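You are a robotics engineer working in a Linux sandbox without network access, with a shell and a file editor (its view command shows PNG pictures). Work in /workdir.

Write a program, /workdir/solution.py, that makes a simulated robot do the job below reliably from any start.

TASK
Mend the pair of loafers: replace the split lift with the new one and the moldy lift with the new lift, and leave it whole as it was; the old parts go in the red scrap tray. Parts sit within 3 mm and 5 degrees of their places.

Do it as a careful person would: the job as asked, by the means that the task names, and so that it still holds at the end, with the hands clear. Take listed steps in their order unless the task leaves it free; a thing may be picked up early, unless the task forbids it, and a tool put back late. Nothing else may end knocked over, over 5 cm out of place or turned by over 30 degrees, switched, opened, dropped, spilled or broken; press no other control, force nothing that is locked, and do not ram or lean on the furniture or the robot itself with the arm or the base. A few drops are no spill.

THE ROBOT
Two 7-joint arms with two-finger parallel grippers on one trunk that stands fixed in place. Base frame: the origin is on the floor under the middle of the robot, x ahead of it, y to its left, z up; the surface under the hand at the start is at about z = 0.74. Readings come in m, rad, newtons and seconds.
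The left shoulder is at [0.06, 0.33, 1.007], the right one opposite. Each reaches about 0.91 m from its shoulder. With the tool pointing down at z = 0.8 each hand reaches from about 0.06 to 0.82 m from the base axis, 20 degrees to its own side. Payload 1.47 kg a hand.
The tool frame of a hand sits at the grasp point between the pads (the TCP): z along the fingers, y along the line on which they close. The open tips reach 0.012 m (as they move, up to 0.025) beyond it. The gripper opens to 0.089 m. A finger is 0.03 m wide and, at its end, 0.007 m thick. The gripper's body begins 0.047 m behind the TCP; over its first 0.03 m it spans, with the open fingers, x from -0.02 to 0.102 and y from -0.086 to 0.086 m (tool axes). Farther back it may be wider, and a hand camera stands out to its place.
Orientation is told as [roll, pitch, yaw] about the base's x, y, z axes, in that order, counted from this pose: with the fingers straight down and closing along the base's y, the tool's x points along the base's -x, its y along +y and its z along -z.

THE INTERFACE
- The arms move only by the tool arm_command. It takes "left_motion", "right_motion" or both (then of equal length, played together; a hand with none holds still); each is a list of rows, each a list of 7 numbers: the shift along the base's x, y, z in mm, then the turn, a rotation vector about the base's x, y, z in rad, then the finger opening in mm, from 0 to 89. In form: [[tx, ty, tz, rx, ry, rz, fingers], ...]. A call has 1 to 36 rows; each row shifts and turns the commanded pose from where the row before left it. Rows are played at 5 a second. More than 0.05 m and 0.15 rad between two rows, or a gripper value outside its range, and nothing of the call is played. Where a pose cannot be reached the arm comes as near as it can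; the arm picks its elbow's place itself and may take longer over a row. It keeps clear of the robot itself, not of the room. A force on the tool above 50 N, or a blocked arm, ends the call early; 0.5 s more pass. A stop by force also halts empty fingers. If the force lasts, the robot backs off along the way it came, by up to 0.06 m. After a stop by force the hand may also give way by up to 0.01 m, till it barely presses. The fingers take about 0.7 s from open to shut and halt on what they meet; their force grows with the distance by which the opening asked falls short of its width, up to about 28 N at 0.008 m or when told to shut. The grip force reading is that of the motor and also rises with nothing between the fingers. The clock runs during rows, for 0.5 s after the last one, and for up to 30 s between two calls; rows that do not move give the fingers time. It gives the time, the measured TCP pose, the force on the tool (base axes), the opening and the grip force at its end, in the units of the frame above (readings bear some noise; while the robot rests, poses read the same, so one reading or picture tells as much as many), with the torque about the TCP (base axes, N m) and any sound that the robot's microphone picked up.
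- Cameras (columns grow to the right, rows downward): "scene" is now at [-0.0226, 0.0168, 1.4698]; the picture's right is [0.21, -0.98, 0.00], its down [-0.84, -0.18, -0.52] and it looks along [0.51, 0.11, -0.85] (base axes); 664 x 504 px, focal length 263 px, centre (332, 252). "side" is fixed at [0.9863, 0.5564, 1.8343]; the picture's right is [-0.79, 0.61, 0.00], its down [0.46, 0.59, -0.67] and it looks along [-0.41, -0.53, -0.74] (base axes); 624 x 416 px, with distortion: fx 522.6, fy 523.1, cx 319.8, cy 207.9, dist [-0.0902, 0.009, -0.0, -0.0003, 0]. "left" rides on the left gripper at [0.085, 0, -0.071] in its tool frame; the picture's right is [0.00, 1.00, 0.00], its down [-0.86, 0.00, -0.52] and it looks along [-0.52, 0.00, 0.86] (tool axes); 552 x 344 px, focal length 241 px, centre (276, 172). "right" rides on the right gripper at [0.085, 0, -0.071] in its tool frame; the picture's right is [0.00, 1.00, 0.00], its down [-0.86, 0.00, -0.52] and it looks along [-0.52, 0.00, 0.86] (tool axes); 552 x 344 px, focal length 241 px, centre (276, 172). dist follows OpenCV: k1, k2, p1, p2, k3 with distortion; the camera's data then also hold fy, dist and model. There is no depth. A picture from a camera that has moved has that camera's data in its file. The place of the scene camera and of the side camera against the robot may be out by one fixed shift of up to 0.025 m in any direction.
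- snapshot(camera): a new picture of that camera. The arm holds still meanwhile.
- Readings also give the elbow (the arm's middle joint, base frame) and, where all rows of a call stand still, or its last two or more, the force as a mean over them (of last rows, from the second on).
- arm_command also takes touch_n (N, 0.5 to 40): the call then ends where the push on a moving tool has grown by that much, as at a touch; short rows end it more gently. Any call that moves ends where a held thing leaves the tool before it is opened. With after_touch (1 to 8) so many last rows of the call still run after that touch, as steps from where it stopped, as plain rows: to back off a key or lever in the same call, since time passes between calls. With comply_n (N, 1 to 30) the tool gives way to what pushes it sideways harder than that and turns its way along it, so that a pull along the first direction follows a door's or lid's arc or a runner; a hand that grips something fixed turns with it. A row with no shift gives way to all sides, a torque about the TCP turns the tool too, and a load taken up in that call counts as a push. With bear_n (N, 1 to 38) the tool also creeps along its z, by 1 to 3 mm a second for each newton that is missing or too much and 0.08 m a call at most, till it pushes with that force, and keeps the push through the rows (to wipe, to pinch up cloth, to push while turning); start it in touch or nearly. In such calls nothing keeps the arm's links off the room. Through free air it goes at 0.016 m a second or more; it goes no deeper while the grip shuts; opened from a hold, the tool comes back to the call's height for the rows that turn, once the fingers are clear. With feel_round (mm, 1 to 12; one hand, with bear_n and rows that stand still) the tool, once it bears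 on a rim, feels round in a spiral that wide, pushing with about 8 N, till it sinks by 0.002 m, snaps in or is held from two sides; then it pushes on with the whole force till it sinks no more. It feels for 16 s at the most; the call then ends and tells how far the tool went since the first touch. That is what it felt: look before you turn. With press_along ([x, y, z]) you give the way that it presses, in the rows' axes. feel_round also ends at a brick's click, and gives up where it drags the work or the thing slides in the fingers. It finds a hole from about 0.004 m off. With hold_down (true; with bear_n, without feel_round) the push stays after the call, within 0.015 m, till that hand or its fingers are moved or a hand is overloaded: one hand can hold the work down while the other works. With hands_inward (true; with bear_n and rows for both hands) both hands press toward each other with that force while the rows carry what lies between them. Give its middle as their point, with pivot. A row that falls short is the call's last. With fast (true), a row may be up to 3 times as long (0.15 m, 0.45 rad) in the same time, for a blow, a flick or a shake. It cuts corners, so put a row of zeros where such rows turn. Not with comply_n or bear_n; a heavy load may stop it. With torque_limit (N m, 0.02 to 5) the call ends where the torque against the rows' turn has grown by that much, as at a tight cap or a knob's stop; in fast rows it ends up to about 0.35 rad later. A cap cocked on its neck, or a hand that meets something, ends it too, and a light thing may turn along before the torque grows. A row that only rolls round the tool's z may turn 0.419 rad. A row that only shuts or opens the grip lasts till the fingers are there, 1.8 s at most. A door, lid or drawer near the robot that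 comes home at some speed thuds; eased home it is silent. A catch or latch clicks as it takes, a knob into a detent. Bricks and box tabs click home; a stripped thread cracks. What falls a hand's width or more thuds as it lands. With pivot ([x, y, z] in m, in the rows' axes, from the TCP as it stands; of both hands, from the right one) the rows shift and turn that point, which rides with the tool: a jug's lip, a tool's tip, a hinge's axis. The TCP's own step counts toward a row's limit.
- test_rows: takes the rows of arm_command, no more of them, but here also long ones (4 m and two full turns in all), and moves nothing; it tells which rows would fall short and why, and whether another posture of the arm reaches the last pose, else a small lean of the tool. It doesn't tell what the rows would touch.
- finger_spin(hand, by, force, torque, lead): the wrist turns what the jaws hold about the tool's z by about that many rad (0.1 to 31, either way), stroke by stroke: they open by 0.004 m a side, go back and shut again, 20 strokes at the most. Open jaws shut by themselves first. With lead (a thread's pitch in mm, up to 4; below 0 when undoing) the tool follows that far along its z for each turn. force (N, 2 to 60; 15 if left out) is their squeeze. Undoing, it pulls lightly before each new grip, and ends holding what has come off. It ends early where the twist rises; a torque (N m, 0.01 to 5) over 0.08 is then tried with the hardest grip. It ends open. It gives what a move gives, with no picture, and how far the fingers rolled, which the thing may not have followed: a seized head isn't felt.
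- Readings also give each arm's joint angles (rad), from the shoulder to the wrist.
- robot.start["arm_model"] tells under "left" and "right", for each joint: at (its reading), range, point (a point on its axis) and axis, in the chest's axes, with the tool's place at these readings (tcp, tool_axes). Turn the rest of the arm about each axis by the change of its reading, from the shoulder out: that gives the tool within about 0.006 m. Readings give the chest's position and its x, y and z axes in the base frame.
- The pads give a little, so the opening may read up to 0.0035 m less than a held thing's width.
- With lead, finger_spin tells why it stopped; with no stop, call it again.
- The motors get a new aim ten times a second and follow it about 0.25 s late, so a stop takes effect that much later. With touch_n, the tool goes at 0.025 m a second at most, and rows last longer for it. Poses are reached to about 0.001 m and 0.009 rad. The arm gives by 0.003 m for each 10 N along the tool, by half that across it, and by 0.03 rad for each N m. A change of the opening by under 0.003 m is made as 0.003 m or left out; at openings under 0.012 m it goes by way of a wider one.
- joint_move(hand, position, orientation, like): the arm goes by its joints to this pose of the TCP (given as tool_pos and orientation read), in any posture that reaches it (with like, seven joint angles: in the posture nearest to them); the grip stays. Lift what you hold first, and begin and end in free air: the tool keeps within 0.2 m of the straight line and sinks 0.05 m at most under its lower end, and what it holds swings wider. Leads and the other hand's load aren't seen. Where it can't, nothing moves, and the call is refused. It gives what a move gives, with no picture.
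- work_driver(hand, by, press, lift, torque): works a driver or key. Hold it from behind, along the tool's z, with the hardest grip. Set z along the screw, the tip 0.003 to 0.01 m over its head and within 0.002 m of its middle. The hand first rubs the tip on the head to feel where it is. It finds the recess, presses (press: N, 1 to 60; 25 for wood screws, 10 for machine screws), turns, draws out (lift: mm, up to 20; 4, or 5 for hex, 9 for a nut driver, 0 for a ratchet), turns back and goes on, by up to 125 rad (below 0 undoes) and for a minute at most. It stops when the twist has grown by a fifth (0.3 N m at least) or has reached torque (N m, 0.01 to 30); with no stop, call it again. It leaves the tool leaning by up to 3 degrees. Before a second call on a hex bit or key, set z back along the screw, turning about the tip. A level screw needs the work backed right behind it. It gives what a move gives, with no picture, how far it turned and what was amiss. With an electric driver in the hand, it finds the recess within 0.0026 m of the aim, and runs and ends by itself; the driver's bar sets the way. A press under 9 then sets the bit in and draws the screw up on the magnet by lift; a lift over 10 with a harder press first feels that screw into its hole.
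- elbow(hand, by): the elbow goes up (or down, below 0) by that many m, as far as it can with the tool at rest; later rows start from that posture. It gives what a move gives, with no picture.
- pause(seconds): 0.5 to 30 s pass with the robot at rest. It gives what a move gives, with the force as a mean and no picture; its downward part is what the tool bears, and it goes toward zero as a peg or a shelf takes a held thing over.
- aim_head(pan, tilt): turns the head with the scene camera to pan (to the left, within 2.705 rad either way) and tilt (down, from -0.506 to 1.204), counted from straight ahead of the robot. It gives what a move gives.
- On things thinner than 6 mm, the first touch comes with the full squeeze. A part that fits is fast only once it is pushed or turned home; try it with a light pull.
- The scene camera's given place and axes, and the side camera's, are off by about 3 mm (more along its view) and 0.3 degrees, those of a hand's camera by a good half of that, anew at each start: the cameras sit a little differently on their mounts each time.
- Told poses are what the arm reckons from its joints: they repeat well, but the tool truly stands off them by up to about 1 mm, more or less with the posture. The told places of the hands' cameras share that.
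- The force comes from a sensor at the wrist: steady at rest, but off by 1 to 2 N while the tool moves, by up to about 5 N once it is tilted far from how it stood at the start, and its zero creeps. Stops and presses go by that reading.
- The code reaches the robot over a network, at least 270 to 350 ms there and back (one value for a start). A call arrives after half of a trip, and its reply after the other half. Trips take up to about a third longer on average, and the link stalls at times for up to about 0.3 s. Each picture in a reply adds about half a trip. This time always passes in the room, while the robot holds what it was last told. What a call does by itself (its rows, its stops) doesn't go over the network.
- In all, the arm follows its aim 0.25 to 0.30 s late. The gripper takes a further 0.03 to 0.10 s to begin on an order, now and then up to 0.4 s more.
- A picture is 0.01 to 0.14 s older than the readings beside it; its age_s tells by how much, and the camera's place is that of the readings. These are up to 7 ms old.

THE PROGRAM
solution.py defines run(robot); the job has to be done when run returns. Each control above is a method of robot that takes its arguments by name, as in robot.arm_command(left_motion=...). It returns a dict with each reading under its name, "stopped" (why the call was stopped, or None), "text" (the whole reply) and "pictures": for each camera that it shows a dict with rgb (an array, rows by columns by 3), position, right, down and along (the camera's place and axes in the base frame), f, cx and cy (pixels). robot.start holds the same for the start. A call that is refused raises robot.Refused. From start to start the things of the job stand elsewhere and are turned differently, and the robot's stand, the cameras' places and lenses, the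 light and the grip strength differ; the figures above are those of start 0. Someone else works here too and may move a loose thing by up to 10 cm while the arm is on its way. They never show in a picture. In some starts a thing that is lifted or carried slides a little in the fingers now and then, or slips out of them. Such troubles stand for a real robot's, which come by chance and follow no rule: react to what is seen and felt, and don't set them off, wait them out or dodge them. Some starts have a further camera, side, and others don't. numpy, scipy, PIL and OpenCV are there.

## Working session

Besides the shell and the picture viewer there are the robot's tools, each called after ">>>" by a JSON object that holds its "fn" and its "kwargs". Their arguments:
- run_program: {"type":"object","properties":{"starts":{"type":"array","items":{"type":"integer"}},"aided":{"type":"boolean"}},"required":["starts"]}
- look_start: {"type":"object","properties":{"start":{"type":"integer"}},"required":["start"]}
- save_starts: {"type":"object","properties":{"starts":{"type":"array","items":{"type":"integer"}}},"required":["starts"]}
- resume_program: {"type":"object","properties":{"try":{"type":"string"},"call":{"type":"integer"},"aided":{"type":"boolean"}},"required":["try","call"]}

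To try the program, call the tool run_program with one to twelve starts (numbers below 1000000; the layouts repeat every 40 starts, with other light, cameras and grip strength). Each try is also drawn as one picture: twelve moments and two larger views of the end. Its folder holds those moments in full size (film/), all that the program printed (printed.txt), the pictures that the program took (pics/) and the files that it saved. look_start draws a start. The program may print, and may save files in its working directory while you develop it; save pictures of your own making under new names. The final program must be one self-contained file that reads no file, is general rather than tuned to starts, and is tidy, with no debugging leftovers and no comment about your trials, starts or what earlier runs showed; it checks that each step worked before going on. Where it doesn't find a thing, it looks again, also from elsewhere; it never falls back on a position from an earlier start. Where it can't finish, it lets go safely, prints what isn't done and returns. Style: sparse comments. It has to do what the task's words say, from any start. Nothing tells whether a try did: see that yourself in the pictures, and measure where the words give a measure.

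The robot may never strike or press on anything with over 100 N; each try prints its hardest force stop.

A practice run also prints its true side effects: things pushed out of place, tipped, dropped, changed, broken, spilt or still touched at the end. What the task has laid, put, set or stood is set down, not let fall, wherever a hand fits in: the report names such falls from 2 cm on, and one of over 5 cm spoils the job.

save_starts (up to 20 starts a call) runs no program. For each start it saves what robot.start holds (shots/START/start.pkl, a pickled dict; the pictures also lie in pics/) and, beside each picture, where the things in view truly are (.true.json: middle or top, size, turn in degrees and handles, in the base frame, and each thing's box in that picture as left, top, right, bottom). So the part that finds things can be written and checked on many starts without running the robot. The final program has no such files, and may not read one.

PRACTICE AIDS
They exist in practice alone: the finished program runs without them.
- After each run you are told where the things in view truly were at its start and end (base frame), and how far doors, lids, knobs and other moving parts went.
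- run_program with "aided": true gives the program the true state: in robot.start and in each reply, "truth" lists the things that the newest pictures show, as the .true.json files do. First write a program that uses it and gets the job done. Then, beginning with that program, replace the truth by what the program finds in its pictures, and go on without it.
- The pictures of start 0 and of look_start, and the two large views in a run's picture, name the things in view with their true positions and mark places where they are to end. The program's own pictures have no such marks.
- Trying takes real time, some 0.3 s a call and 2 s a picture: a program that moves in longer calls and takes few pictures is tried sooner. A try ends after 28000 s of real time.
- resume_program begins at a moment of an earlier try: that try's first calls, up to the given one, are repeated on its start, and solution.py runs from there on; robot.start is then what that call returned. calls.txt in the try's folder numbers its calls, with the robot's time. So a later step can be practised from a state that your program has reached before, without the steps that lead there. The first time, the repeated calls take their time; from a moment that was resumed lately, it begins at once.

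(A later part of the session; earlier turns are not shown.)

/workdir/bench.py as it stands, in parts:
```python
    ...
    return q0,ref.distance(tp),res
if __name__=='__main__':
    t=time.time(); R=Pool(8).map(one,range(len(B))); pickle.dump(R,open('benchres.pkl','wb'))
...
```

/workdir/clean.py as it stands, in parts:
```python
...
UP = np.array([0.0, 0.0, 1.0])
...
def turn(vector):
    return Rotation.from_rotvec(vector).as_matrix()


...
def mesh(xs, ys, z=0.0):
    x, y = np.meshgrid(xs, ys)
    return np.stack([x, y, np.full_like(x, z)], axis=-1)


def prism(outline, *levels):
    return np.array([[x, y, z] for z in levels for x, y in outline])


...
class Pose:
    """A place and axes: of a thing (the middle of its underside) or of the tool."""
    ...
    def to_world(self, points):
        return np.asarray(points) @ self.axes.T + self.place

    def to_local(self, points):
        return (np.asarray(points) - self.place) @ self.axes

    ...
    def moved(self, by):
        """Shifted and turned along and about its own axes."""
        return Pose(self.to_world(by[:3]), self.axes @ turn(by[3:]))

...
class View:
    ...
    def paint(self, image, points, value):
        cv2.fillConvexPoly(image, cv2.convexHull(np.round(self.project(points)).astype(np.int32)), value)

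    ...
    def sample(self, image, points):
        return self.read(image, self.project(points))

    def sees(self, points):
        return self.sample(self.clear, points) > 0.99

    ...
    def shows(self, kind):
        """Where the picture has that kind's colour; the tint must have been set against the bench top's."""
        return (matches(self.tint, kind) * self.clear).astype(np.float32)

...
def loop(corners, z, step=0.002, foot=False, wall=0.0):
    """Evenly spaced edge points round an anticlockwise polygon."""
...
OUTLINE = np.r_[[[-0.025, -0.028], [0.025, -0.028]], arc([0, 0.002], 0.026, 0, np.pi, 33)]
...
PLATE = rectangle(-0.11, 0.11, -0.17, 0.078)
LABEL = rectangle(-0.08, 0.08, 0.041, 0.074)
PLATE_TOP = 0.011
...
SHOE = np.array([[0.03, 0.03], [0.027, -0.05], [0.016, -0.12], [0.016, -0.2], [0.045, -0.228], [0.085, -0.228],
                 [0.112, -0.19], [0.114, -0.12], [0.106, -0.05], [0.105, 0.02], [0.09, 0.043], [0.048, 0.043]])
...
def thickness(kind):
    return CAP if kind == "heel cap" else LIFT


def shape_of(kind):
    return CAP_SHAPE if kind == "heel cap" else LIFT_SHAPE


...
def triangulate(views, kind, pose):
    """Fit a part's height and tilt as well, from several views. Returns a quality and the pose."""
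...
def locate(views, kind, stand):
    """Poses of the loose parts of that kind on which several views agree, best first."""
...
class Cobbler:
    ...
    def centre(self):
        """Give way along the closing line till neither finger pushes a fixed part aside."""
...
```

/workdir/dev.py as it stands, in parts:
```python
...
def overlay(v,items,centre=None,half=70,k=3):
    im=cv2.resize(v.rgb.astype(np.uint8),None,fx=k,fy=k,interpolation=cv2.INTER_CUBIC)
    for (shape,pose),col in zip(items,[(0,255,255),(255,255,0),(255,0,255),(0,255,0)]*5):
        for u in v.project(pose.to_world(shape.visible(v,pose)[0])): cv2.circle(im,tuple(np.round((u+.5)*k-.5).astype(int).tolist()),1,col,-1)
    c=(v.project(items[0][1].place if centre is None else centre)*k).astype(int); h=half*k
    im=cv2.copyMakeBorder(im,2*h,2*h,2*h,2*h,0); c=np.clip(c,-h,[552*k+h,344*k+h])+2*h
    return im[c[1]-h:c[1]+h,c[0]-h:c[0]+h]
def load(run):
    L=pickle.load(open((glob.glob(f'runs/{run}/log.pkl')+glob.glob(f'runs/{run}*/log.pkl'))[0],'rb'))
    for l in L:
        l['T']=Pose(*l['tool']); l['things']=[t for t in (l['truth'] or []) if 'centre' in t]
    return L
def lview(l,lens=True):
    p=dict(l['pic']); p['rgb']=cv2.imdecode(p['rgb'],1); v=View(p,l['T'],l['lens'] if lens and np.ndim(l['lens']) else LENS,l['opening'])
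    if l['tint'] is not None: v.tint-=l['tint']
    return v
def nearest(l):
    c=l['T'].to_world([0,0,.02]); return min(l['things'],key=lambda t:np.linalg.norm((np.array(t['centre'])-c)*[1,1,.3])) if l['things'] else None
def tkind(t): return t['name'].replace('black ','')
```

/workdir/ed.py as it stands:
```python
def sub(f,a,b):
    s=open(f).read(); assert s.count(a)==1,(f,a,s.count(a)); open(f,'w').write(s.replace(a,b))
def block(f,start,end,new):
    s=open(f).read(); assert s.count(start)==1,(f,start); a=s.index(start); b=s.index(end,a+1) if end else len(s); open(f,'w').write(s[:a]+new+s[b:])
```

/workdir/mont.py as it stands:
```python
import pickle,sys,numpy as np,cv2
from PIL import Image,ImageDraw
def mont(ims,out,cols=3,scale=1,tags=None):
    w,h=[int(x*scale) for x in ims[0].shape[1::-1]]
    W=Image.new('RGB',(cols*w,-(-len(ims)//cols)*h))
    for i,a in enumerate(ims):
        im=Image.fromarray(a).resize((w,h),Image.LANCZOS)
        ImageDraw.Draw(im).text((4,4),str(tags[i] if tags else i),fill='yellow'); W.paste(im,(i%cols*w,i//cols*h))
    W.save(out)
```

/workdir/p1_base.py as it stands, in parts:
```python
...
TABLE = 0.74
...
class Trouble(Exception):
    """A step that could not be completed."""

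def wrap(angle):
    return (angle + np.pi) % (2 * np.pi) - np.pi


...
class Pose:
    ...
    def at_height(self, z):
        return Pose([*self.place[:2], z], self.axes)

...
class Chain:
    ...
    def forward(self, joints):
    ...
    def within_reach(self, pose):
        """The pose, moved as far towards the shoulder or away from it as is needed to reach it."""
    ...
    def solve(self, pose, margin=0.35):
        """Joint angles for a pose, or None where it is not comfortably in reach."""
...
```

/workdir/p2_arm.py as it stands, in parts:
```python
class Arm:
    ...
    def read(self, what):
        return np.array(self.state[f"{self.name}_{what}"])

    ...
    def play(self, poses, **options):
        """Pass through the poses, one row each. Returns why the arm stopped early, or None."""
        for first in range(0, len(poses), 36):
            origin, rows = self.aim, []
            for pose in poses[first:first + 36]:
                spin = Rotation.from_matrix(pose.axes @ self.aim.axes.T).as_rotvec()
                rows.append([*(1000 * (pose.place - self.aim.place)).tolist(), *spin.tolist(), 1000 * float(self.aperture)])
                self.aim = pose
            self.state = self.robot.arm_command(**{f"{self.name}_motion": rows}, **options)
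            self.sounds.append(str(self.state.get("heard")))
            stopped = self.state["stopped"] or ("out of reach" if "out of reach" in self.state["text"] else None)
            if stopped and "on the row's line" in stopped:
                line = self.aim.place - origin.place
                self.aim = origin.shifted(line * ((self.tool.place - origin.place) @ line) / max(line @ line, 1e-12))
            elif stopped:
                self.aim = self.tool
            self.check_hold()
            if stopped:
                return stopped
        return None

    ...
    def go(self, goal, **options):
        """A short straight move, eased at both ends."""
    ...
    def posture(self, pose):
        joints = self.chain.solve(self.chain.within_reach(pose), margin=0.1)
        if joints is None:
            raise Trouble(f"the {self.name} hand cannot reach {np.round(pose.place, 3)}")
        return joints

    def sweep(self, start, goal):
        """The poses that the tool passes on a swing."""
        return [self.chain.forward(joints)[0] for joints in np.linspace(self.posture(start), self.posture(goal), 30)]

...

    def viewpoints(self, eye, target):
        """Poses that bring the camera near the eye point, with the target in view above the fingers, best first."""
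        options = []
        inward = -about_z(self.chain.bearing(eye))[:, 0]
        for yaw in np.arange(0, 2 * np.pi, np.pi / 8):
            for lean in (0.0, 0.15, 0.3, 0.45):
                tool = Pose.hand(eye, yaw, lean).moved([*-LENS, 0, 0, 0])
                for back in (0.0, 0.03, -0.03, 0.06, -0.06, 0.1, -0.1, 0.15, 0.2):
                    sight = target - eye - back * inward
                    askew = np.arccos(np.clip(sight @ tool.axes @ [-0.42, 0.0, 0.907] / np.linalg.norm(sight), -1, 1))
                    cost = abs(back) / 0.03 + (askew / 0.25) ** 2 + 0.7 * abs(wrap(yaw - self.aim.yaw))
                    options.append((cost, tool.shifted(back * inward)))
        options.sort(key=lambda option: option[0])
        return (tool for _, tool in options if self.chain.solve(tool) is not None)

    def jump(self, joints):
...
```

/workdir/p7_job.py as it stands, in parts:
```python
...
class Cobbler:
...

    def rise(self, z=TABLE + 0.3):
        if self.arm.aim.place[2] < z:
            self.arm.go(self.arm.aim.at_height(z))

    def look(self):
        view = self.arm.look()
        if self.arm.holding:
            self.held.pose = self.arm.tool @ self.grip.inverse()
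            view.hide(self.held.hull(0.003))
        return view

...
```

```bash
cd /workdir && cat p6_room.py dbg.py inject.py dev.py brief.sh ed.py
```

```text
class Thing:
    """A loose part or the tray; its pose is None while it is not known."""

    def __init__(self, kind, pose=None, inverted=False):
        self.kind, self.pose, self.inverted = kind, pose, inverted
        self.tries = self.drags = 0
        self.outline, self.height = (TRAY, TRAY_RIM) if kind == "tray" else (OUTLINE, thickness(kind))

    @property
    def on_bench(self):
        return self.pose.place[2] < TABLE + 0.001

    @property
    def on_edge(self):
        return self.pose.axes[2, 1] > 0.98

    def hull(self, margin=0.0):
        return self.pose.to_world(prism(self.outline + margin * np.sign(self.outline), 0.0, self.height))


def hand_points(opening, shut_to=None):
    """Points on the underside of the fingers, the gripper, its camera and the wrist, in the tool frame."""
    half, tip, across = opening / 2, tip_reach(opening), (-0.015, 0.0, 0.015)
    side = np.r_[box(across, np.linspace((shut_to or opening) / 2, half + 0.008, 5), (tip,)),
                 box(across, (half + 0.016,), (tip - 0.024,)), box(across, (half + 0.028, half + 0.042), (tip - 0.046,)),
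                 box((-0.02, 0.02), (0.0, 0.02, 0.04, 0.055), (-0.047,)), box((-0.04, 0.04), (0.0, 0.025, 0.05), (-0.09,)),
                 box((0.065, 0.09, 0.115), (0.0, 0.022), (-0.056,)), prism(arc([0, 0], 0.052, 0, np.pi, 7), -0.14, -0.19),
                 prism(arc([0, 0], 0.12, 0, np.pi, 9), -0.25)]
    return np.r_[side, side * [1, -1, 1]]


class Grip:
    """A way to take a flat part by its edges: the tool's pose in the part's frame."""

    RIM = np.r_[OUTLINE, loop(OUTLINE, 0.0)[0][:, :2]]

    def __init__(self, yaw, lean=0.0, frame=AS_IS):
        axes = about_z(yaw)[:2, :2]
        rim, middle = self.RIM @ axes, (np.array([0.0, -0.002]) @ axes)[0]
        sides = [rim[sign * rim[:, 1] > np.max(sign * rim[:, 1]) - 2e-4] for sign in (-1, 1)]
        first, second = (side[np.argmin(np.abs(side[:, 0] - middle))] for side in sides)
        skew, self.width = np.abs(second - first)
        offset = -0.025 * lean
        pad = [*(axes @ (first + second) / 2), 0.002 + (0.015 - abs(offset)) * np.sin(abs(lean))]
        self.tool = frame @ Pose.hand(pad, yaw, lean).moved([-offset, 0, -tip_reach(self.width), 0, 0, 0])
        self.wide, self.square = self.width + 0.015, self.width < 0.0525
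        self.cost = 10 * abs(lean) + (2 + 100 * skew * (1 + 6 * abs(lean)) if self.width > 0.057 or skew > 0.003 else 0)
        self.points = self.tool.to_world(hand_points(self.wide, self.width))


class Room:
    """What stands how high on the bench, and how far a point is from it sideways."""

    RES = 0.002
    LEVELS = np.r_[np.arange(0.001, 0.03, 0.004), np.arange(0.035, 0.22, 0.012), 0.28]

    def __init__(self, stand, views, things):
        grid = grid_round(stand.place, 0.42, 2 * self.RES, TABLE)
        shoes = SHOE, SHOE * [-1, 1]
        votes = []
        for view in views:
            bench, usable = view.shows("bench"), view.clear.copy()
            for thing in things:
                view.paint(bench, thing.hull(0.004), 1.0)
            for shoe in shoes:
                view.paint(usable, stand.to_world(prism(shoe, 0.03, 0.125)), 0.0)
            votes.append(np.dstack([np.ones_like(bench), bench, np.maximum(bench, view.shows("dark"))]) * usable[..., None])
        solid, heights = np.ones(grid.shape[:2], bool), np.zeros(grid.shape[:2], np.float32)
        for z in np.arange(0.0, 0.2, 0.012):
            seen, bench, empty = np.moveaxis(sum(v.sample(vote, grid + z * UP) for v, vote in zip(views, votes)), -1, 0)
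            if z == 0:
                bare = ndimage.binary_closing(bench > 0.45 * seen + 0.1)
            solid = ndimage.binary_opening(solid & (empty < 0.3 * seen + 0.1), np.ones((3, 3)))
            heights[solid] = z + 0.012
        self.corner = grid[0, 0, :2] - self.RES / 2
        self.fixed, self.bare = (np.kron(image, np.ones((2, 2))).astype(np.float32) for image in (heights, bare))
        self.stand = stand
        self.draw(self.fixed, stand, PLATE * 1.02, 0.0)
        self.draw(self.fixed, stand, rectangle(-0.3, 0.6, -0.6, BACKDROP), 0.27)
        for x, shoe in zip(HEELS, shoes):
            self.draw(self.fixed, stand, shoe, SEAT + 0.02)
        for x in HEELS:
            self.draw(self.fixed, stand, OUTLINE + [x, 0], SEAT + 2 * LIFT + CAP)
        self.furnish(things)

    def draw(self, image, pose, outline, value):
        corners = (pose.to_world(prism(outline, 0.0))[:, :2] - self.corner) / self.RES
        cv2.fillPoly(image, [np.round(corners * 16).astype(np.int32)], float(value), shift=4)

    def signed_distance(self, mask):
        outside, inside = (cv2.distanceTransform(m.astype(np.uint8), cv2.DIST_L2, 5) for m in (~mask, mask))
        return np.clip(self.RES * (outside - inside), -0.05, 0.2)

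    def furnish(self, things):
        """Put the loose things on the map."""
        self.ground = np.zeros_like(self.fixed)
        self.draw(self.ground, self.stand, PLATE, PLATE_TOP)
        self.hazard = np.zeros_like(self.fixed)
        self.draw(self.hazard, self.stand, rectangle(-0.04, 0.04, -0.24, 0.04), 1)
        for thing in sorted(things, key=lambda thing: thing.kind != "tray"):
            self.draw(self.ground, thing.pose, thing.outline, thing.hull()[:, 2].max() - TABLE)
            if thing.kind == "tray":
                self.draw(self.ground, thing.pose, TRAY - 0.003 * np.sign(TRAY), TRAY_FLOOR)
                self.draw(self.hazard, thing.pose, TRAY + 0.015 * np.sign(TRAY), 1)
        heights = np.maximum(self.fixed, self.ground)
        self.gaps = np.array([self.signed_distance(heights > level) for level in self.LEVELS])
        self.elbow_room = self.signed_distance((heights > 0) | (self.bare < 0.5))
        self.tops = cv2.dilate(heights, cv2.getStructuringElement(cv2.MORPH_ELLIPSE, (13, 13)))

    def cells(self, points):
        columns, rows = np.moveaxis(np.round((points[..., :2] - self.corner) / self.RES).astype(int), -1, 0)
        return np.clip(rows, 0, len(self.fixed) - 1), np.clip(columns, 0, len(self.fixed) - 1)

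    def crowding(self, points):
        """A cost for each set of points that grows as its nearest point comes within 16 mm of something."""
        level = np.clip(np.searchsorted(self.LEVELS, points[..., 2] - TABLE) - 1, 0, len(self.LEVELS) - 1)
        gap = self.gaps[(level, *self.cells(points))].min(axis=-1)
        return (np.maximum(0, 0.016 - gap) / 0.004) ** 2

    def settle(self, seen):
        """The true lie of a part seen at about that pose: flat on the bench, or propped up; None if it cannot be there."""
        height = seen.place[2] - TABLE
        if height > 0.04:
            return seen
        flat = Pose.flat([*seen.place[:2], TABLE], seen.yaw)
        under = self.ground[self.cells(flat.to_world(FOOTPRINT))]
        plane = linprog([0, 0, 1], A_ub=-(FOOTPRINT + UP), b_ub=-under, bounds=(None, None)).x
        if np.mean(under > 0) < 0.3 and plane[2] > 2 * height + 0.001:
            return flat
        if np.median(under) > height + 0.008:
            return None
        return flat.moved([0, 0, plane[2], np.arctan(plane[1]), -np.arctan(plane[0]), 0])

    def hazard_between(self, start, ends):
        """How long a stretch of each way leads over the tray or between the shoes, where a fallen part is hard to get."""
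        ways = start + np.linspace(0, 1, 25)[:, None, None] * (ends - start)
        return self.hazard[self.cells(ways)].mean(axis=0) * np.linalg.norm((ends - start)[:, :2], axis=1)

    def rise_over(self, points):
        """How much higher the points have to be to pass over everything."""
        return np.max(TABLE + self.tops[self.cells(points)] - points[..., 2])


import pickle, functools, traceback
LOG=[]; DEPTH=[0]; COB=[None]; TR=open('trace.txt','w'); TRUTH=[None]
def say(*a): print(*a,file=TR,flush=True)
def _fmt(a):
    if isinstance(a,Pose): return f'P({a.place[0]:.4f},{a.place[1]:.4f},{a.place[2]:.4f};{np.degrees(a.yaw):.1f})'
    if isinstance(a,Thing): return f'{a.kind}@{a.pose and _fmt(a.pose)}'
    if isinstance(a,Grip): return f'G({np.degrees(a.tool.yaw):.0f},{a.tool.lean:.2f})'
    if isinstance(a,Arm): return a.name
    if isinstance(a,Heel): return 'H'+_fmt(a.pose)
    if isinstance(a,(tuple,list)): return '('+','.join(_fmt(x) for x in a[:6])+')'
    if isinstance(a,(float,np.floating)): return f'{a:.4f}'
    if isinstance(a,(np.ndarray,View)): return '.'
    return str(a)[:160]
def _trace(owner,name,skip=1,when=lambda r:True,extra=lambda a:''):
    f=owner[name] if isinstance(owner,dict) else getattr(owner,name)
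    @functools.wraps(f)
    def g(*a,**k):
        if isinstance(a[0],Cobbler): COB[0]=a[0]
        DEPTH[0]+=1
        try: r=f(*a,**k)
        except Exception as e:
            DEPTH[0]-=1; c=COB[0]; say(' '*DEPTH[0]+f"{name} !! {type(e).__name__} {e} [t{c.arm.state['clock'] if c and c.arm else 0:.0f} pic{len(LOG)-1}]"); raise
        DEPTH[0]-=1
        c=COB[0]
        if when(r): say(f"{' '*DEPTH[0]}{name}{_fmt(a[skip:])} -> {_fmt(r)} {extra(a)} [t{c.arm.state['clock'] if c and c.arm else 0:.0f} pic{len(LOG)-1}]")
        return r
    if isinstance(owner,dict): owner[name]=g
    else: setattr(owner,name,g)
for n in 'find_heels find_again plan_grip pick_up close plan_place set_down park scrap take_off put_on press has_slid sits_on recover draw_out sight'.split():
    if hasattr(Cobbler,n): _trace(Cobbler,n)
_trace(Cobbler,'survey',extra=lambda a:_fmt(a[0].loose)+_fmt(a[0].tray)); _trace(Cobbler,'calibrate',extra=lambda a:np.round(1000*(a[0].arm.lens-LENS),2))
_trace(Arm,'lower',extra=lambda a:np.round(a[0].read('force'),1)); _trace(globals(),'kind_of_lift'); _trace(globals(),'greenness')
_trace(globals(),'refine',when=lambda r:not any(f.name in('locate','find_parts','triangulate') for f in traceback.extract_stack()))
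_trace(globals(),'lies_in_tray',extra=lambda a:(a[0].sample(a[0].shows('tray'),a[1].to_world(FACE+LIFT*UP)).mean().round(2),a[0].sample(a[0].shows('tray'),a[1].to_world(prism(HALO,0.))).mean().round(2)))
_shift=Arm.shift
def shift(self,by,*a,**k):
    r=_shift(self,by,*a,**k)
    if traceback.extract_stack()[-2].name=='press': say('     push',_fmt(self.tool),np.round(self.read('force'),1))
    return r
Arm.shift=shift
_play=Arm.play
def play(self,poses,**o):
    try: return _play(self,poses,**o)
    finally:
        s=self.state
        if s.get('heard') or (s['stopped'] and "row's line" not in s['stopped']) or 'out of reach' in s['text']: say('   >>',s['clock'],s.get('heard'),s['stopped'],_fmt(self.tool),self.opening,np.round(self.read('force'),1),(s['text'].splitlines()[-3:],self.read('joint angles')) if 'out of reach' in s['text'] else '')
Arm.play=play
_jump=Arm.jump
def jump(self,q):
    t=self.state['clock']
    try: _jump(self,q)
    except Exception as e: say('   >> jump failed',type(e).__name__,e); raise
    finally:
        dq=np.abs(self.read('joint angles')-q).max(); e=np.linalg.norm(self.tool.place-self.aim.place)
        if dq>.3 or e>.003 or self.state['stopped'] or self.state.get('heard'): say('   >> jump',round(self.state['clock']-t,1),'dq',round(dq,2),'err',round(e,4),self.state['stopped'],self.state.get('heard'),_fmt(self.tool))
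Arm.jump=jump
class Spy:
    def __init__(s,r): s.r=r
    def __getattr__(s,n): return getattr(s.r,n)
    def snapshot(s,camera):
        r=s.r.snapshot(camera=camera); c=COB[0]; a=c.arm; p=dict(r['pictures'][camera]); p['rgb']=cv2.imencode('.png',np.asarray(p['rgb']))[1]
        LOG.append(dict(tag=[f.name for f in traceback.extract_stack() if f.name not in('g','look','snapshot','hover')][-1],pic=p,tool=(a.tool.place,a.tool.axes),opening=a.opening,tint=a.bench_tint,lens=a.lens,
            truth=r.get('truth'),held=c.held and (c.held.kind,c.grip and (c.grip.place,c.grip.axes)),t=a.state['clock'],arm=a.name,aim=(a.aim.place,a.aim.axes),q=a.read('joint angles'),stand=c.stand and (c.stand.place,c.stand.axes),tray=c.tray.pose and (c.tray.pose.place,c.tray.pose.axes)))
        return r
_run=run
def run(robot):
    try: _run(Spy(robot))
    finally: pickle.dump(LOG,open('log.pkl','wb'))


import random
RNG=random.Random(); PLAN=[None]; DROPS=[0]; P_DROP=0.3; MAX_DROPS=4
_close=Cobbler.close
def close(self,part,grip):
    ok=_close(self,part,grip)
    if RNG.random()<P_DROP and DROPS[0]<MAX_DROPS and not getattr(self,'_just',False): PLAN[0]=RNG.random()
    else: PLAN[0]=None
    self._just=False
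    return ok
Cobbler.close=close
_jump2=Arm.jump
def jump2(self,q):
    if PLAN[0] is None or not self.holding: return _jump2(self,q)
    f,PLAN[0]=PLAN[0],None; q0=self.read('joint angles'); DROPS[0]+=1; COB[0]._just=True
    if f>.1: _jump2(self,q0+(q-q0)*f*.85)
    way=self.chain.forward(q)[0].place-self.aim.place; way[2]=0; way*=min(1,.03/max(np.linalg.norm(way),1e-6))
    c=COB[0]; say('DROP',c.held.kind,round(f,2),np.round(c.stand.to_local(self.aim.place),3),'pic',len(LOG))
    self.holding=False; self.aperture=self.opening+.008
    self.play([self.aim.shifted(way*k) for k in (.3,.65,1,1)]); self.holding=True; self.fingers(.04)
Arm.jump=jump2
_run2=run
def run(robot):
    RNG.seed(int(1e6*abs(robot.start['left_tool_pos'][0]))+SEED); _run2(robot)
import pickle,json,glob,time,sys
from mont import *
for f in sorted(glob.glob('p[0-9]_*.py')): exec(compile(open(f).read(),f,'exec'))
def start_views(d):
    out={}
    for h in HANDS:
        out[h]=View(d['pictures'][h],Pose(d[h+'_tool_pos'],Rotation.from_euler('xyz',d[h+'_orientation']).as_matrix()@FINGERS_DOWN),LENS,.089)
    return out
def shot(s):
    d=pickle.load(open(f'shots/{s}/start.pkl','rb')); th={}
    for f in glob.glob(f'shots/{s}/pics/*.true.json'):
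        for t in json.load(open(f))['things']:
            if 'centre' in t: th[(t['name'],tuple(t['centre']))]=t
    return d,list(th.values())
def tpose(t): return Pose.flat([*t['centre'][:2],t['foot_top_z'][0]],np.radians(t['yaw']+180))
def tstand(th):
    p=tpose([t for t in th if t['name']=='moldy lift'][0]); p.place=p.to_world([.068,0,0]); p.place[2]=.74; return p
def survey(s):
    f=sorted(glob.glob(f'runs/00[678]_start{s}/survey.pkl'))[-1]; d=pickle.load(open(f,'rb'))
    return [View(p,Pose(*t),LENS,.089) for p,t,_ in d['views'][1:]],None
SURV=[0,3,4,5,9,12,13,17,23,24,26]
def overlay(v,items,centre=None,half=70,k=3):
    im=cv2.resize(v.rgb.astype(np.uint8),None,fx=k,fy=k,interpolation=cv2.INTER_CUBIC)
    for (shape,pose),col in zip(items,[(0,255,255),(255,255,0),(255,0,255),(0,255,0)]*5):
        for u in v.project(pose.to_world(shape.visible(v,pose)[0])): cv2.circle(im,tuple(np.round((u+.5)*k-.5).astype(int).tolist()),1,col,-1)
    c=(v.project(items[0][1].place if centre is None else centre)*k).astype(int); h=half*k
    im=cv2.copyMakeBorder(im,2*h,2*h,2*h,2*h,0); c=np.clip(c,-h,[552*k+h,344*k+h])+2*h
    return im[c[1]-h:c[1]+h,c[0]-h:c[0]+h]
def load(run):
    L=pickle.load(open((glob.glob(f'runs/{run}/log.pkl')+glob.glob(f'runs/{run}*/log.pkl'))[0],'rb'))
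    for l in L:
        l['T']=Pose(*l['tool']); l['things']=[t for t in (l['truth'] or []) if 'centre' in t]
    return L
def lview(l,lens=True):
    p=dict(l['pic']); p['rgb']=cv2.imdecode(p['rgb'],1); v=View(p,l['T'],l['lens'] if lens and np.ndim(l['lens']) else LENS,l['opening'])
    if l['tint'] is not None: v.tint-=l['tint']
    return v
def nearest(l):
    c=l['T'].to_world([0,0,.02]); return min(l['things'],key=lambda t:np.linalg.norm((np.array(t['centre'])-c)*[1,1,.3])) if l['things'] else None
def tkind(t): return t['name'].replace('black ','')
# brief.sh run [from-line] : top-level steps only, repeated lines folded
grep -E "^[a-z]|>>|!!|survey|has_slid\(\) -> True|-> False" runs/$1/trace.txt | grep -v "snapshot keys" | sed -E 's/HP\([^)]*\),?//; s/\(\.,\.,\.,\.,\.,\.\)//; s/; the commanded pose is now the measured one//; s/ -> None//' | cut -c1-${W:-150}
def sub(f,a,b):
    s=open(f).read(); assert s.count(a)==1,(f,a,s.count(a)); open(f,'w').write(s.replace(a,b))
def block(f,start,end,new):
    s=open(f).read(); assert s.count(start)==1,(f,start); a=s.index(start); b=s.index(end,a+1) if end else len(s); open(f,'w').write(s[:a]+new+s[b:])
```

```bash
cd /workdir && for s in 11 14 27; do grep -m1 -B3 "out of reach" runs/021_start$s/trace.txt | cut -c1-520; echo; done; python drops.py 021 | cut -c1-170
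```

```text
pick_up !! Trouble the heel cap is not where it was [t708 pic106]
 plan_grip((heel cap@None),HP(0.5280,-0.0374,0.8380;0.0)) -> None  [t708 pic106]
   >> 715.4 None None P(0.2412,-0.1302,1.0359;-135.1) 0.0799 [-0.3 -0.4  0.5] (['chest axes: [[1.0, 0.0, 0.0], [0.0, 1.0, 0.0], [0.0, 0.0, 1.0]]', 'head pan, tilt: [-0.073, 1.018]', 'stops so far: 1, the hardest at 63 N'], array([ 1.358,  0.243,  0.024,  1.553, -0.375,  1.607,  2.203]))
 survey !! Trouble the left arm stopped on its way: out of reach [t715 pic107]

pick_up !! Trouble the brown lift is not where it was [t464 pic68]
 plan_grip((brown lift@None),HP(0.5279,-0.0378,0.8380;-0.3)) -> None  [t464 pic68]
   >> 471.1 None None P(0.2384,-0.1310,1.0323;-134.9) 0.0 [-0.1  0.   0. ] (['chest position: [0.0002, -0.0002, 1.007]', 'chest axes: [[1.0, 0.0, 0.0], [0.0, 1.0, 0.0], [0.0, 0.0, 1.0]]', 'head pan, tilt: [-0.021, 0.939]'], array([ 1.351,  0.244,  0.037,  1.562, -0.375,  1.6  ,  2.215]))
 survey !! Trouble the left arm stopped on its way: out of reach [t471 pic69]

pick_up !! Trouble the heel cap is not where it was [t488 pic71]
 plan_grip((heel cap@None),HP(0.5293,-0.0367,0.8380;-0.1)) -> None  [t488 pic71]
   >> 495.8 None None P(0.2408,-0.1299,1.0343;-134.9) 0.0712 [ 0.2 -1.  -0.2] (['chest position: [-0.0001, -0.0, 1.0071]', 'chest axes: [[1.0, 0.0, 0.0], [0.0, 1.0, 0.0], [0.0, 0.0, 1.0]]', 'head pan, tilt: [-0.087, 1.018]'], array([ 1.342,  0.243,  0.042,  1.557, -0.377,  1.606,  2.21 ]))
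 survey !! Trouble the left arm stopped on its way: out of reach [t496 pic72]

021_1  heel cap pic 32 [255  41  19] 50 is not where it was; is not where it was; is not where it was
021_1  heel cap pic 83 [164  16   5] 10 
021_1  heel cap pic 102 [-167  -13    5] 10 
021_1  moldy lift pic 115 [-82 162   8] 9 
021_10  brown lift pic 13 [ 44 172  10] 22 
021_10  split lift pic 27 [-79  86  14] 28 
021_10  new lift pic 43 [223 213   4] 9 
021_10  heel cap pic 68 [114 138   5] 10 
021_11 real heel cap pic 9 [225 100   5] 10 
021_11 real split lift pic 22 [-140  159    8] 9 something is in way of
021_11  heel cap pic 69 [177 102   5] 10 
021_11  heel cap pic 97 [127  90  12] 25 is not where it was; left arm stopped on it; left arm stopped on it; left arm stopped on it; left arm stopped on it; END
021_14  brown lift pic 13 [-35  90  13] 31 fingers missed
021_14  split lift pic 25 [ 21 135  18] 31 brown lift is not wher
021_19  new lift pic 21 [179 169   4] 9 
021_19  new lift pic 62 [ 39 102  11] 26 
021_19  new lift pic 77 [ 40 128   4] 9 
021_19  new lift pic 92 [181 128   4] 9 
021_23  heel cap pic 10 [211  45  14] 10 
021_23  brown lift pic 43 [134 145   4] 9 
021_23  heel cap pic 65 [246 133  26] 65 is not where it was; is not where it was; is not where it was; is not where it was; is not where it was; END
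021_24  brown lift pic 26 [176 202   4] 9 
021_24  heel cap pic 42 [ 14 194  28] 56 there is no room to gr; there is no room to gr; there is no room to gr; there is no room to gr; is not where it was; END
021_26  heel cap pic 11 [ 61 196   5] 10 
021_26  heel cap pic 48 [ 542 -158 -735] 10 no  was found within r; no  was found within r; no  was found within r; no  was found within r; no  was found within r; END
021_27  heel cap pic 10 [158   8   5] 10 
021_27  heel cap pic 38 [188  32   5] 10 
021_27  heel cap pic 53 [67 84 15] 40 is not where it was; is not where it was; left arm stopped on it; left arm stopped on it; left arm stopped on it; END
021_5  new lift pic 22 [196 164   4] 9 
021_6  heel cap pic 10 [251 159  20] 55 
021_8  heel cap pic 37 [116 191   5] 10 
021_8  heel cap pic 52 [-174   84    5] 10 
021_8  new lift pic 70 [128 129   4] 9 
```

```bash
cd /workdir && python - <<'E'
from ed import *
sub('p1_base.py','''def wrap(angle):''','''class OutOfReach(Trouble):
    """A straight move that the arm could not follow to its end."""


def wrap(angle):''')
sub('p2_arm.py','''        if stopped:
            raise Trouble(f"the {self.name} arm stopped on its way: {stopped}")
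''','''        if stopped:
            raise (OutOfReach if stopped == "out of reach" else Trouble)(f"the {self.name} arm stopped on its way: {stopped}")
''')
block('p2_arm.py','    def sweep(self','    def viewpoints','''    def route(self, first, last, splits=2):
        """Postures from one to another, with a stop wherever the tool would sag on the way."""
        start, middle, goal = (self.chain.forward(joints)[0] for joints in (first, (first + last) / 2, last))
        level = min(start.place[2], goal.place[2])
        if splits and middle.place[2] < level - 0.025:
            stop = self.chain.solve(self.chain.within_reach(middle.at_height(level)), margin=0.1)
            if stop is not None:
                return self.route(first, stop, splits - 1) + self.route(stop, last, splits - 1)[1:]
        return [first, last]

    def sweep(self, start, goal):
        """The poses that the tool passes on a swing."""
        stops = self.route(self.posture(start), self.posture(goal))
        return [self.chain.forward(joints)[0] for leg in zip(stops, stops[1:]) for joints in np.linspace(*leg, 30)]

    def swing(self, goal):
        """A long move; going by the joints keeps the elbow up and in."""
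        for joints in self.route(self.read("joint angles"), self.posture(goal))[1:]:
            try:
                self.jump(joints)
            except self.robot.Refused:
                for stage in np.linspace(self.read("joint angles"), joints, 4)[1:]:
                    self.jump(stage)

''')
block('p7_job.py','    def rise(self','    def look(self','''    def rise(self, z=TABLE + 0.285):
        if self.arm.aim.place[2] < z:
            try:
                self.arm.go(self.arm.aim.at_height(z))
            except OutOfReach:
                self.arm.swing(self.arm.aim.at_height(z))

''')
E
cat > t.py <<'E'
from dev import *
ims=[]
for run,pic in (('021_start1',32),('021_start11',97),('021_start14',25),('021_start23',65),('021_start24',42),('021_start27',53),('021_start6',10),('021_start14',13)):
    L=load(run)
    out=[]
    for i in range(pic,min(pic+22,len(L))):
        l=L[i]
        if l['tag']=='find_again': out.append(i)
    i=out[0] if out else pic+3
    l=L[i]; v=lview(l); t=nearest(l)
    cands=[t for t in l['things'] if t['foot_top_z'][1]-t['foot_top_z'][0]>.013 and ('lift' in t['name'] or 'cap' in t['name'])]
    if cands: t=cands[0]
    print(run,i,l['tag'],t and {k:t[k] for k in t if k not in('box',)})
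    im=overlay(v,[],np.array(t['centre']) if t else l['T'].place,half=80,k=2)
    ims.append(im)
im=np.vstack([np.hstack(ims[:4]),np.hstack(ims[4:])])
cv2.imwrite('v/a.png',im[...,::-1])
E
python t.py
```

```text
021_start1 40 find_again {'name': 'black heel cap', 'centre': [0.766, -0.146, 0.759], 'size': [0.052, 0.056, 0.01], 'yaw': 18.0, 'tilt': 145, 'foot_top_z': [0.734, 0.784]}
021_start11 105 find_again {'name': 'black heel cap', 'centre': [0.59, 0.052, 0.752], 'size': [0.052, 0.056, 0.01], 'yaw': 171.0, 'tilt': 163, 'foot_top_z': [0.739, 0.764]}
021_start14 33 find_again {'name': 'brown lift', 'centre': [0.43, 0.052, 0.753], 'size': [0.052, 0.056, 0.009], 'yaw': -157.0, 'tilt': 18, 'foot_top_z': [0.737, 0.768]}
021_start23 73 find_again {'name': 'black heel cap', 'centre': [0.679, 0.25, 0.766], 'size': [0.052, 0.056, 0.01], 'yaw': 85.0, 'tilt': 90, 'foot_top_z': [0.734, 0.799]}
021_start24 45 view_from {'name': 'black heel cap', 'centre': [0.474, 0.157, 0.768], 'size': [0.052, 0.056, 0.01], 'yaw': -74.0, 'tilt': 90, 'foot_top_z': [0.74, 0.796]}
021_start27 61 find_again {'name': 'black heel cap', 'centre': [0.53, 0.046, 0.755], 'size': [0.052, 0.056, 0.01], 'yaw': 57.0, 'tilt': 156, 'foot_top_z': [0.735, 0.775]}
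021_start6 25 find_again {'name': 'black heel cap', 'centre': [0.71, 0.069, 0.76], 'size': [0.052, 0.056, 0.01], 'yaw': 49.0, 'tilt': 142, 'foot_top_z': [0.733, 0.788]}
021_start14 21 find_again {'name': 'brown lift', 'centre': [0.427, 0.05, 0.753], 'size': [0.052, 0.056, 0.009], 'yaw': -164.0, 'tilt': 19, 'foot_top_z': [0.738, 0.769]}
```

View /workdir/v/a.png

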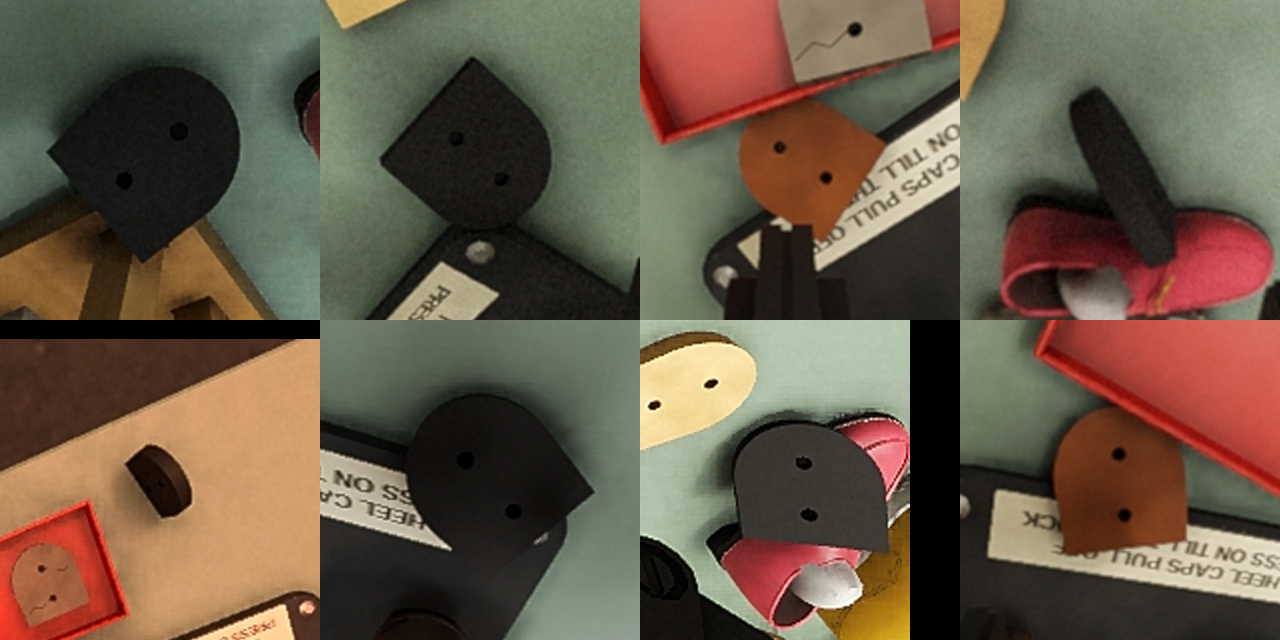

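```bash
cd /workdir && cat > awk.py <<'E'
from dev import *
import re
def surveys(run):
    "groups of consecutive survey views"
    L=load(run); out=[]; cur=[]
    for i,l in enumerate(L+[dict(tag='')]):
        if l['tag']=='view_from' and l['tint'] is not None: cur.append(i)
        else:
            if len(cur)>=7: out.append(cur)
            cur=[]
    return L,out
def cases():
    out=[]
    for d in sorted(glob.glob('runs/0*_start*/log.pkl')):
        run=d.split('/')[1]
        if int(run[:3])<15: continue
        L,groups=surveys(run); seen=[]
        for g in groups:
            g=g[:7]
            th={}
            for i in g:
                for t in L[i]['things']:
                    if ('lift' in t['name'] or 'cap' in t['name']) and 8<t.get('tilt',0)<172 and t['centre'][2]>.7: th[tuple(t['centre'])]=t
            for c,t in th.items():
                if all(np.linalg.norm(np.subtract(c,s))>.004 for s in seen):
                    seen.append(c); out.append((run,g,t,[L[i] for i in g]))
    return out
if __name__=='__main__':
    C=cases(); pickle.dump([(r,g,t,[{k:v for k,v in l.items() if k!='T'} for l in ls]) for r,g,t,ls in C],open('awk.pkl','wb'))
    for run,g,t,ls in C:
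        views=[lview(l) for l in ls]; stand=Pose(*ls[0]['stand']); kind=tkind(t)
        ps=locate(views,kind,stand); c=np.array(t['centre'])
        p=min(ps,key=lambda p:np.linalg.norm(p.place-c),default=None)
        print(run,g[0],kind,np.round(1000*stand.to_local(c)).astype(int),'tilt',t['tilt'],'|',p and (np.round(1000*(p.to_world([0,0,.005])-c)).astype(int),round(np.degrees(np.arccos(p.axes[2,2])))))
E
time python awk.py
```

```text
016_start12 59 split lift [-266   26    2] tilt 11 | (array([122, 128,   8]), 8)
016_start12 59 moldy lift [-244   30   15] tilt 11 | (array([ 1, -2,  3]), 3)
016_start13 20 split lift [-216   -3  273] tilt 26 | None
016_start13 20 split lift [-147  218  274] tilt 26 | None
016_start13 20 split lift [ 22 169 274] tilt 26 | None
016_start13 20 split lift [161 221 273] tilt 26 | None
016_start13 20 split lift [249  40 281] tilt 17 | None
016_start13 20 split lift [154 -74 274] tilt 25 | None
016_start13 20 split lift [-218  -56  274] tilt 26 | None
016_start15 20 split lift [-156  -45  274] tilt 26 | None
016_start15 20 split lift [-71 168 281] tilt 18 | None
016_start15 20 split lift [ 69  90 281] tilt 18 | None
016_start15 20 split lift [172 196 274] tilt 26 | None
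016_start15 20 split lift [236  38 274] tilt 26 | None
016_start15 20 split lift [155 -72 274] tilt 26 | None
016_start15 20 split lift [-217  -54  274] tilt 27 | None
016_start16 20 split lift [-185  -68  275] tilt 30 | (array([ 292,  202, -270]), 4)
016_start16 20 split lift [-115  135  282] tilt 22 | (array([ 222,   -1, -277]), 4)
016_start16 20 split lift [ 35  88 282] tilt 22 | (array([  72,   46, -277]), 4)
016_start16 20 split lift [165 179 282] tilt 22 | (array([ -58,  -45, -277]), 4)
016_start16 20 split lift [206  78 275] tilt 31 | (array([ -99,   56, -270]), 4)
016_start16 20 split lift [154 -50 275] tilt 31 | (array([ -47,  184, -270]), 4)
016_start16 20 split lift [-227  -20  275] tilt 30 | (array([ 334,  154, -270]), 4)
016_start3 19 split lift [-225  -42  275] tilt 26 | (array([ 285,   47, -172]), 0)
016_start3 19 split lift [-159  152  282] tilt 17 | (array([ 219, -147, -179]), 0)
016_start3 19 split lift [ 11 104 282] tilt 17 | (array([  49,  -98, -179]), 0)
016_start3 19 split lift [161 183 283] tilt 17 | (array([-101, -177, -180]), 0)
016_start3 19 split lift [207  82 276] tilt 26 | (array([-147,  -76, -173]), 0)
016_start3 19 split lift [157 -45 277] tilt 26 | (array([ -97,   51, -174]), 0)
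016_start3 19 split lift [-223  -14  277] tilt 26 | (array([ 283,   19, -174]), 0)
016_start4 18 split lift [-227  -15  271] tilt 25 | None
016_start4 18 split lift [-156  205  271] tilt 25 | None
016_start4 18 split lift [ 12 155 272] tilt 25 | None
016_start4 18 split lift [163 234 271] tilt 25 | None
016_start4 18 split lift [248  81 278] tilt 17 | None
016_start4 18 split lift [153 -45 272] tilt 25 | None
016_start5 62 moldy lift [  4 173 272] tilt 26 | None
016_start5 62 moldy lift [-140  -10  279] tilt 17 | None
016_start5 62 moldy lift [-87 203 272] tilt 26 | None
016_start5 62 moldy lift [ 64 173 272] tilt 26 | None
016_start5 62 moldy lift [200 256 272] tilt 26 | None
016_start5 62 moldy lift [223 116 272] tilt 26 | None
016_start5 62 moldy lift [120   5 272] tilt 26 | None
017_start9 17 split lift [-204  -93  272] tilt 26 | (array([ 272,   92, -178]), 3)
017_start9 17 split lift [-191   11  278] tilt 17 | (array([ 259,  -13, -184]), 3)
017_start9 17 split lift [-140  140  278] tilt 17 | (array([ 209, -142, -184]), 3)
017_start9 17 split lift [ 30  92 278] tilt 17 | (array([  39,  -94, -184]), 3)
017_start9 17 split lift [163 182 278] tilt 17 | (array([ -94, -185, -184]), 3)
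017_start9 17 split lift [208  81 271] tilt 26 | (array([-139,  -84, -177]), 3)
017_start9 17 split lift [157 -47 271] tilt 26 | (array([ -89,   44, -177]), 3)
018_start10 73 heel cap [-128   35   12] tilt 164 | (array([ 3,  0, -1]), 15)
018_start11 35 new lift [46 91 13] tilt 18 | (array([0, 1, 2]), 15)
018_start19 79 moldy lift [-126   33   11] tilt 166 | (array([-2, -3,  2]), 17)
018_start2 17 split lift [ 18 113  10] tilt 11 | (array([0, 0, 7]), 0)
018_start21 63 heel cap [-194   99   18] tilt 32 | (array([  0,   3, -10]), 12)
018_start24 76 heel cap [-50  40  38] tilt 57 | (array([118, -41,  83]), 1)
018_start6 24 split lift [-156  -74  271] tilt 26 | (array([ 224,   76, -175]), 5)
018_start6 24 split lift [-120   40  278] tilt 17 | (array([ 188,  -38, -182]), 5)
018_start6 24 split lift [-83 191 271] tilt 26 | (array([ 151, -189, -175]), 5)
018_start6 24 split lift [ 84 154 271] tilt 26 | (array([ -16, -153, -175]), 5)
018_start6 24 split lift [214 254 271] tilt 26 | (array([ -33, -187, -261]), 0)
018_start6 24 split lift [274  86 271] tilt 26 | (array([ -93,  -19, -261]), 0)
018_start6 24 split lift [165 -34 271] tilt 26 | (array([ -97,   35, -175]), 5)
018_start8 11 heel cap [ 63 100  11] tilt 166 | (array([-1,  0, -1]), 12)
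018_start8 77 heel cap [42 88 14] tilt 163 | (array([-1,  0,  0]), 17)
021_start1 33 heel cap [255  41  19] tilt 145 | (array([ 2,  1, -6]), 2)
021_start10 14 brown lift [ 44 172  10] tilt 13 | (array([ 2, -2,  0]), 8)
021_start10 28 split lift [-79  86  14] tilt 160 | (array([ 2, -1,  0]), 5)
021_start11 98 heel cap [127  90  12] tilt 163 | (array([-1,  3, -5]), 2)
021_start14 14 brown lift [-35  90  13] tilt 19 | (array([1, 3, 4]), 12)
021_start14 26 split lift [ 21 135  18] tilt 22 | (array([1, 2, 2]), 22)
021_start19 63 new lift [ 39 102  11] tilt 14 | (array([-3, -4,  4]), 12)
021_start23 66 heel cap [246 133  26] tilt 90 | (array([12,  7,  1]), 1)
021_start24 43 heel cap [ 14 194  28] tilt 90 | (array([ -82, -194,   94]), 1)
021_start27 54 heel cap [67 84 15] tilt 156 | (array([ 2,  0, -1]), 14)
021_start6 11 heel cap [251 159  20] tilt 142 | (array([ 2,  0, -4]), 8)
real	6m20.282s
user	6m12.837s
sys	0m5.113s
```

```bash
cd /workdir && python - <<'E'
from ed import *
sub('awk.py',"t['centre'][2]>.7:",".7<t['centre'][2]<.9:")
import pickle
C=[c for c in pickle.load(open('awk.pkl','rb')) if c[2]['centre'][2]<.9]
pickle.dump(C,open('awk.pkl','wb')); print(len(C))
E
nproc; grep -n "OutOfReach\|def route" p*.py | head
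```

```text
21
2
p1_base.py:38:class OutOfReach(Trouble):
p2_arm.py:89:            raise (OutOfReach if stopped == "out of reach" else Trouble)(f"the {self.name} arm stopped on its way: {stopped}")
p2_arm.py:97:    def route(self, first, last, splits=2):
p7_job.py:83:            except OutOfReach:
```

```bash
cd /workdir && cat > ori.py <<'E'
from dev import *
def skin(height):
    face=np.array([p for p in mesh(np.arange(-0.022,0.023,0.0073),np.arange(-0.0245,0.026,0.007)).reshape(-1,3) if p[1]<0.002 or np.hypot(p[0],p[1]-0.002)<0.025])
    rim,tangents=loop(OUTLINE,0.0,0.007)[:2]
    points=np.r_[face+height/2*UP,face-height/2*UP,rim]
    areas=np.r_[np.tile(UP,(len(face),1))*2.6e-3/len(face),np.tile(-UP,(len(face),1))*2.6e-3/len(face),np.cross(tangents,UP)*0.007*height]
    return points,areas/2.6e-3
def evidence(view,kind,stand):
    image=2*view.shows(kind)-view.clear
    weight=np.ones_like(image)
    if kind=='heel cap':
        view.paint(weight,stand.to_world(prism(PLATE*1.02,0.0,PLATE_TOP)),0.0)
        view.paint(weight,stand.to_world(prism(LABEL,PLATE_TOP)),1.0)
        image=np.minimum(image,weight)
    for shoe in (SHOE,SHOE*[-1,1]): view.paint(image,stand.to_world(prism(shoe,0.03,0.125)),0.0)
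    return cv2.GaussianBlur(image,(0,0),1.0)
def orient(views,kind,centre,stand):
    rng=np.random.default_rng(0)
    points,areas=skin(thickness(kind))
    views=[v for v in views if v.sees(centre[None])[0]]
    images=[evidence(v,kind,stand) for v in views]
    places,spins=centre+rng.normal(0,0.005,(4000,3)),Rotation.random(4000,random_state=0).as_matrix()
    for spread in 0.75**np.arange(9):
        world=points@spins.transpose(0,2,1)+places[:,None]
        score=-200*np.maximum(0,TABLE-0.004-world[...,2].min(axis=1))
        for view,image in zip(views,images):
            sight=view.eye-places; sight/=np.linalg.norm(sight,axis=1,keepdims=True)
            score+=np.sum(view.sample(image,world)*np.maximum(0,np.einsum('mi,mij->mj',sight,spins)@areas.T),axis=1)/len(views)
        order=np.argsort(-score); best=Pose(places[order[0]],spins[order[0]]); top=score[order[0]]
        keep=order[:150].repeat(8)
        places=places[keep]+rng.normal(0,0.004*spread,(len(keep),3)); spins=turn(rng.normal(0,0.25*spread,(len(keep),3)))@spins[keep]
    if best.axes[2,2]<0: best=best.moved([0,0,0,0,np.pi,0])
    return top,best.moved([0,0,-thickness(kind)/2,0,0,0])
if __name__=='__main__':
    C=pickle.load(open('awk.pkl','rb')); ims=[]
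    for n,(run,g,t,ls) in enumerate(C):
        for l in ls: l['T']=Pose(*l['tool'])
        views=[lview(l) for l in ls]; stand=Pose(*ls[0]['stand']); kind=tkind(t); c=np.array(t['centre'])
        t0=time.time(); s,p=orient(views,kind,c+np.random.default_rng(n).normal(0,.005,3),stand); dt=time.time()-t0
        q,p2=triangulate(views,kind,p)
        f=lambda p:f"{np.round(1000*(p.to_world([0,0,.005])-c)).astype(int)} {np.degrees(np.arccos(p.axes[2,2])):.0f}"
        print(n,run,kind,'tilt',min(t['tilt'],180-t['tilt']),'|',f(p),round(s,2),'| tri',f(p2),round(q,2),round(dt,1))
        v=min([v for v in views if v.sees(c[None])[0]],key=lambda v:np.linalg.norm(v.eye-c))
        ims.append(overlay(v,[(shape_of(kind),p)],c,half=30,k=3))
    cv2.imwrite('v/a.png',np.vstack([np.hstack(ims[k:k+7]) for k in (0,7,14)])[...,::-1])
E
time python ori.py
```

```text
0 016_start12 split lift tilt 11 | [-17   7  23] 76 -0.12 | tri [-17   7  23] 76 0.0 0.4
1 016_start12 moldy lift tilt 11 | [-4 -2  0] 17 0.56 | tri [-1 -3  5] 20 0.77 0.4
2 018_start10 heel cap tilt 16 | [ 1 -1 -7] 6 0.67 | tri [ 3  0 -2] 16 0.88 0.3
3 018_start11 new lift tilt 18 | [1 2 1] 17 0.93 | tri [0 2 1] 16 0.8 0.4
4 018_start19 moldy lift tilt 14 | [-2 -4  0] 10 0.69 | tri [-2 -3  4] 25 0.72 0.4
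5 018_start2 split lift tilt 11 | [ 1 -2  3] 11 0.81 | tri [0 0 4] 11 0.55 0.5
6 018_start21 heel cap tilt 32 | [-2  0 -4] 34 0.84 | tri [0 0 0] 35 0.89 0.3
7 018_start24 heel cap tilt 57 | [-5 -7 -7] 53 0.09 | tri [-6 -4 -6] 53 0.24 0.3
8 018_start8 heel cap tilt 14 | [-1 -1 -5] 3 0.82 | tri [-1  0 -1] 12 0.88 0.4
9 018_start8 heel cap tilt 17 | [-2  0 -1] 22 0.66 | tri [-1  0  0] 17 0.93 0.4
10 021_start1 heel cap tilt 35 | [ 0  0 -4] 36 0.82 | tri [ 1  1 -2] 35 0.93 0.3
11 021_start10 brown lift tilt 13 | [1 0 2] 20 0.73 | tri [ 1 -1  1] 15 0.89 0.5
12 021_start10 split lift tilt 20 | [ 0 -2  1] 13 0.78 | tri [2 1 4] 11 0.65 0.3
13 021_start11 heel cap tilt 17 | [-1  2 -6] 4 0.77 | tri [-1  3 -5] 2 0.85 0.4
14 021_start14 brown lift tilt 19 | [0 1 0] 17 0.74 | tri [0 1 0] 20 0.81 0.3
15 021_start14 split lift tilt 22 | [0 0 1] 28 0.6 | tri [2 2 6] 26 0.76 0.4
16 021_start19 new lift tilt 14 | [-2 -3  4] 17 0.88 | tri [-2 -4  3] 14 0.9 0.3
17 021_start23 heel cap tilt 90 | [-1  3 -3] 86 0.37 | tri [ 0  2 -3] 87 0.58 0.4
18 021_start24 heel cap tilt 90 | [-1  0  2] 87 0.45 | tri [0 0 1] 91 0.82 0.3
19 021_start27 heel cap tilt 24 | [ 2  1 -4] 19 0.66 | tri [2 0 0] 23 0.92 0.4
20 021_start6 heel cap tilt 38 | [-2 -3 -4] 43 0.8 | tri [-2  0  2] 37 0.94 0.3
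real	0m18.918s
user	0m22.513s
sys	0m0.627s
```

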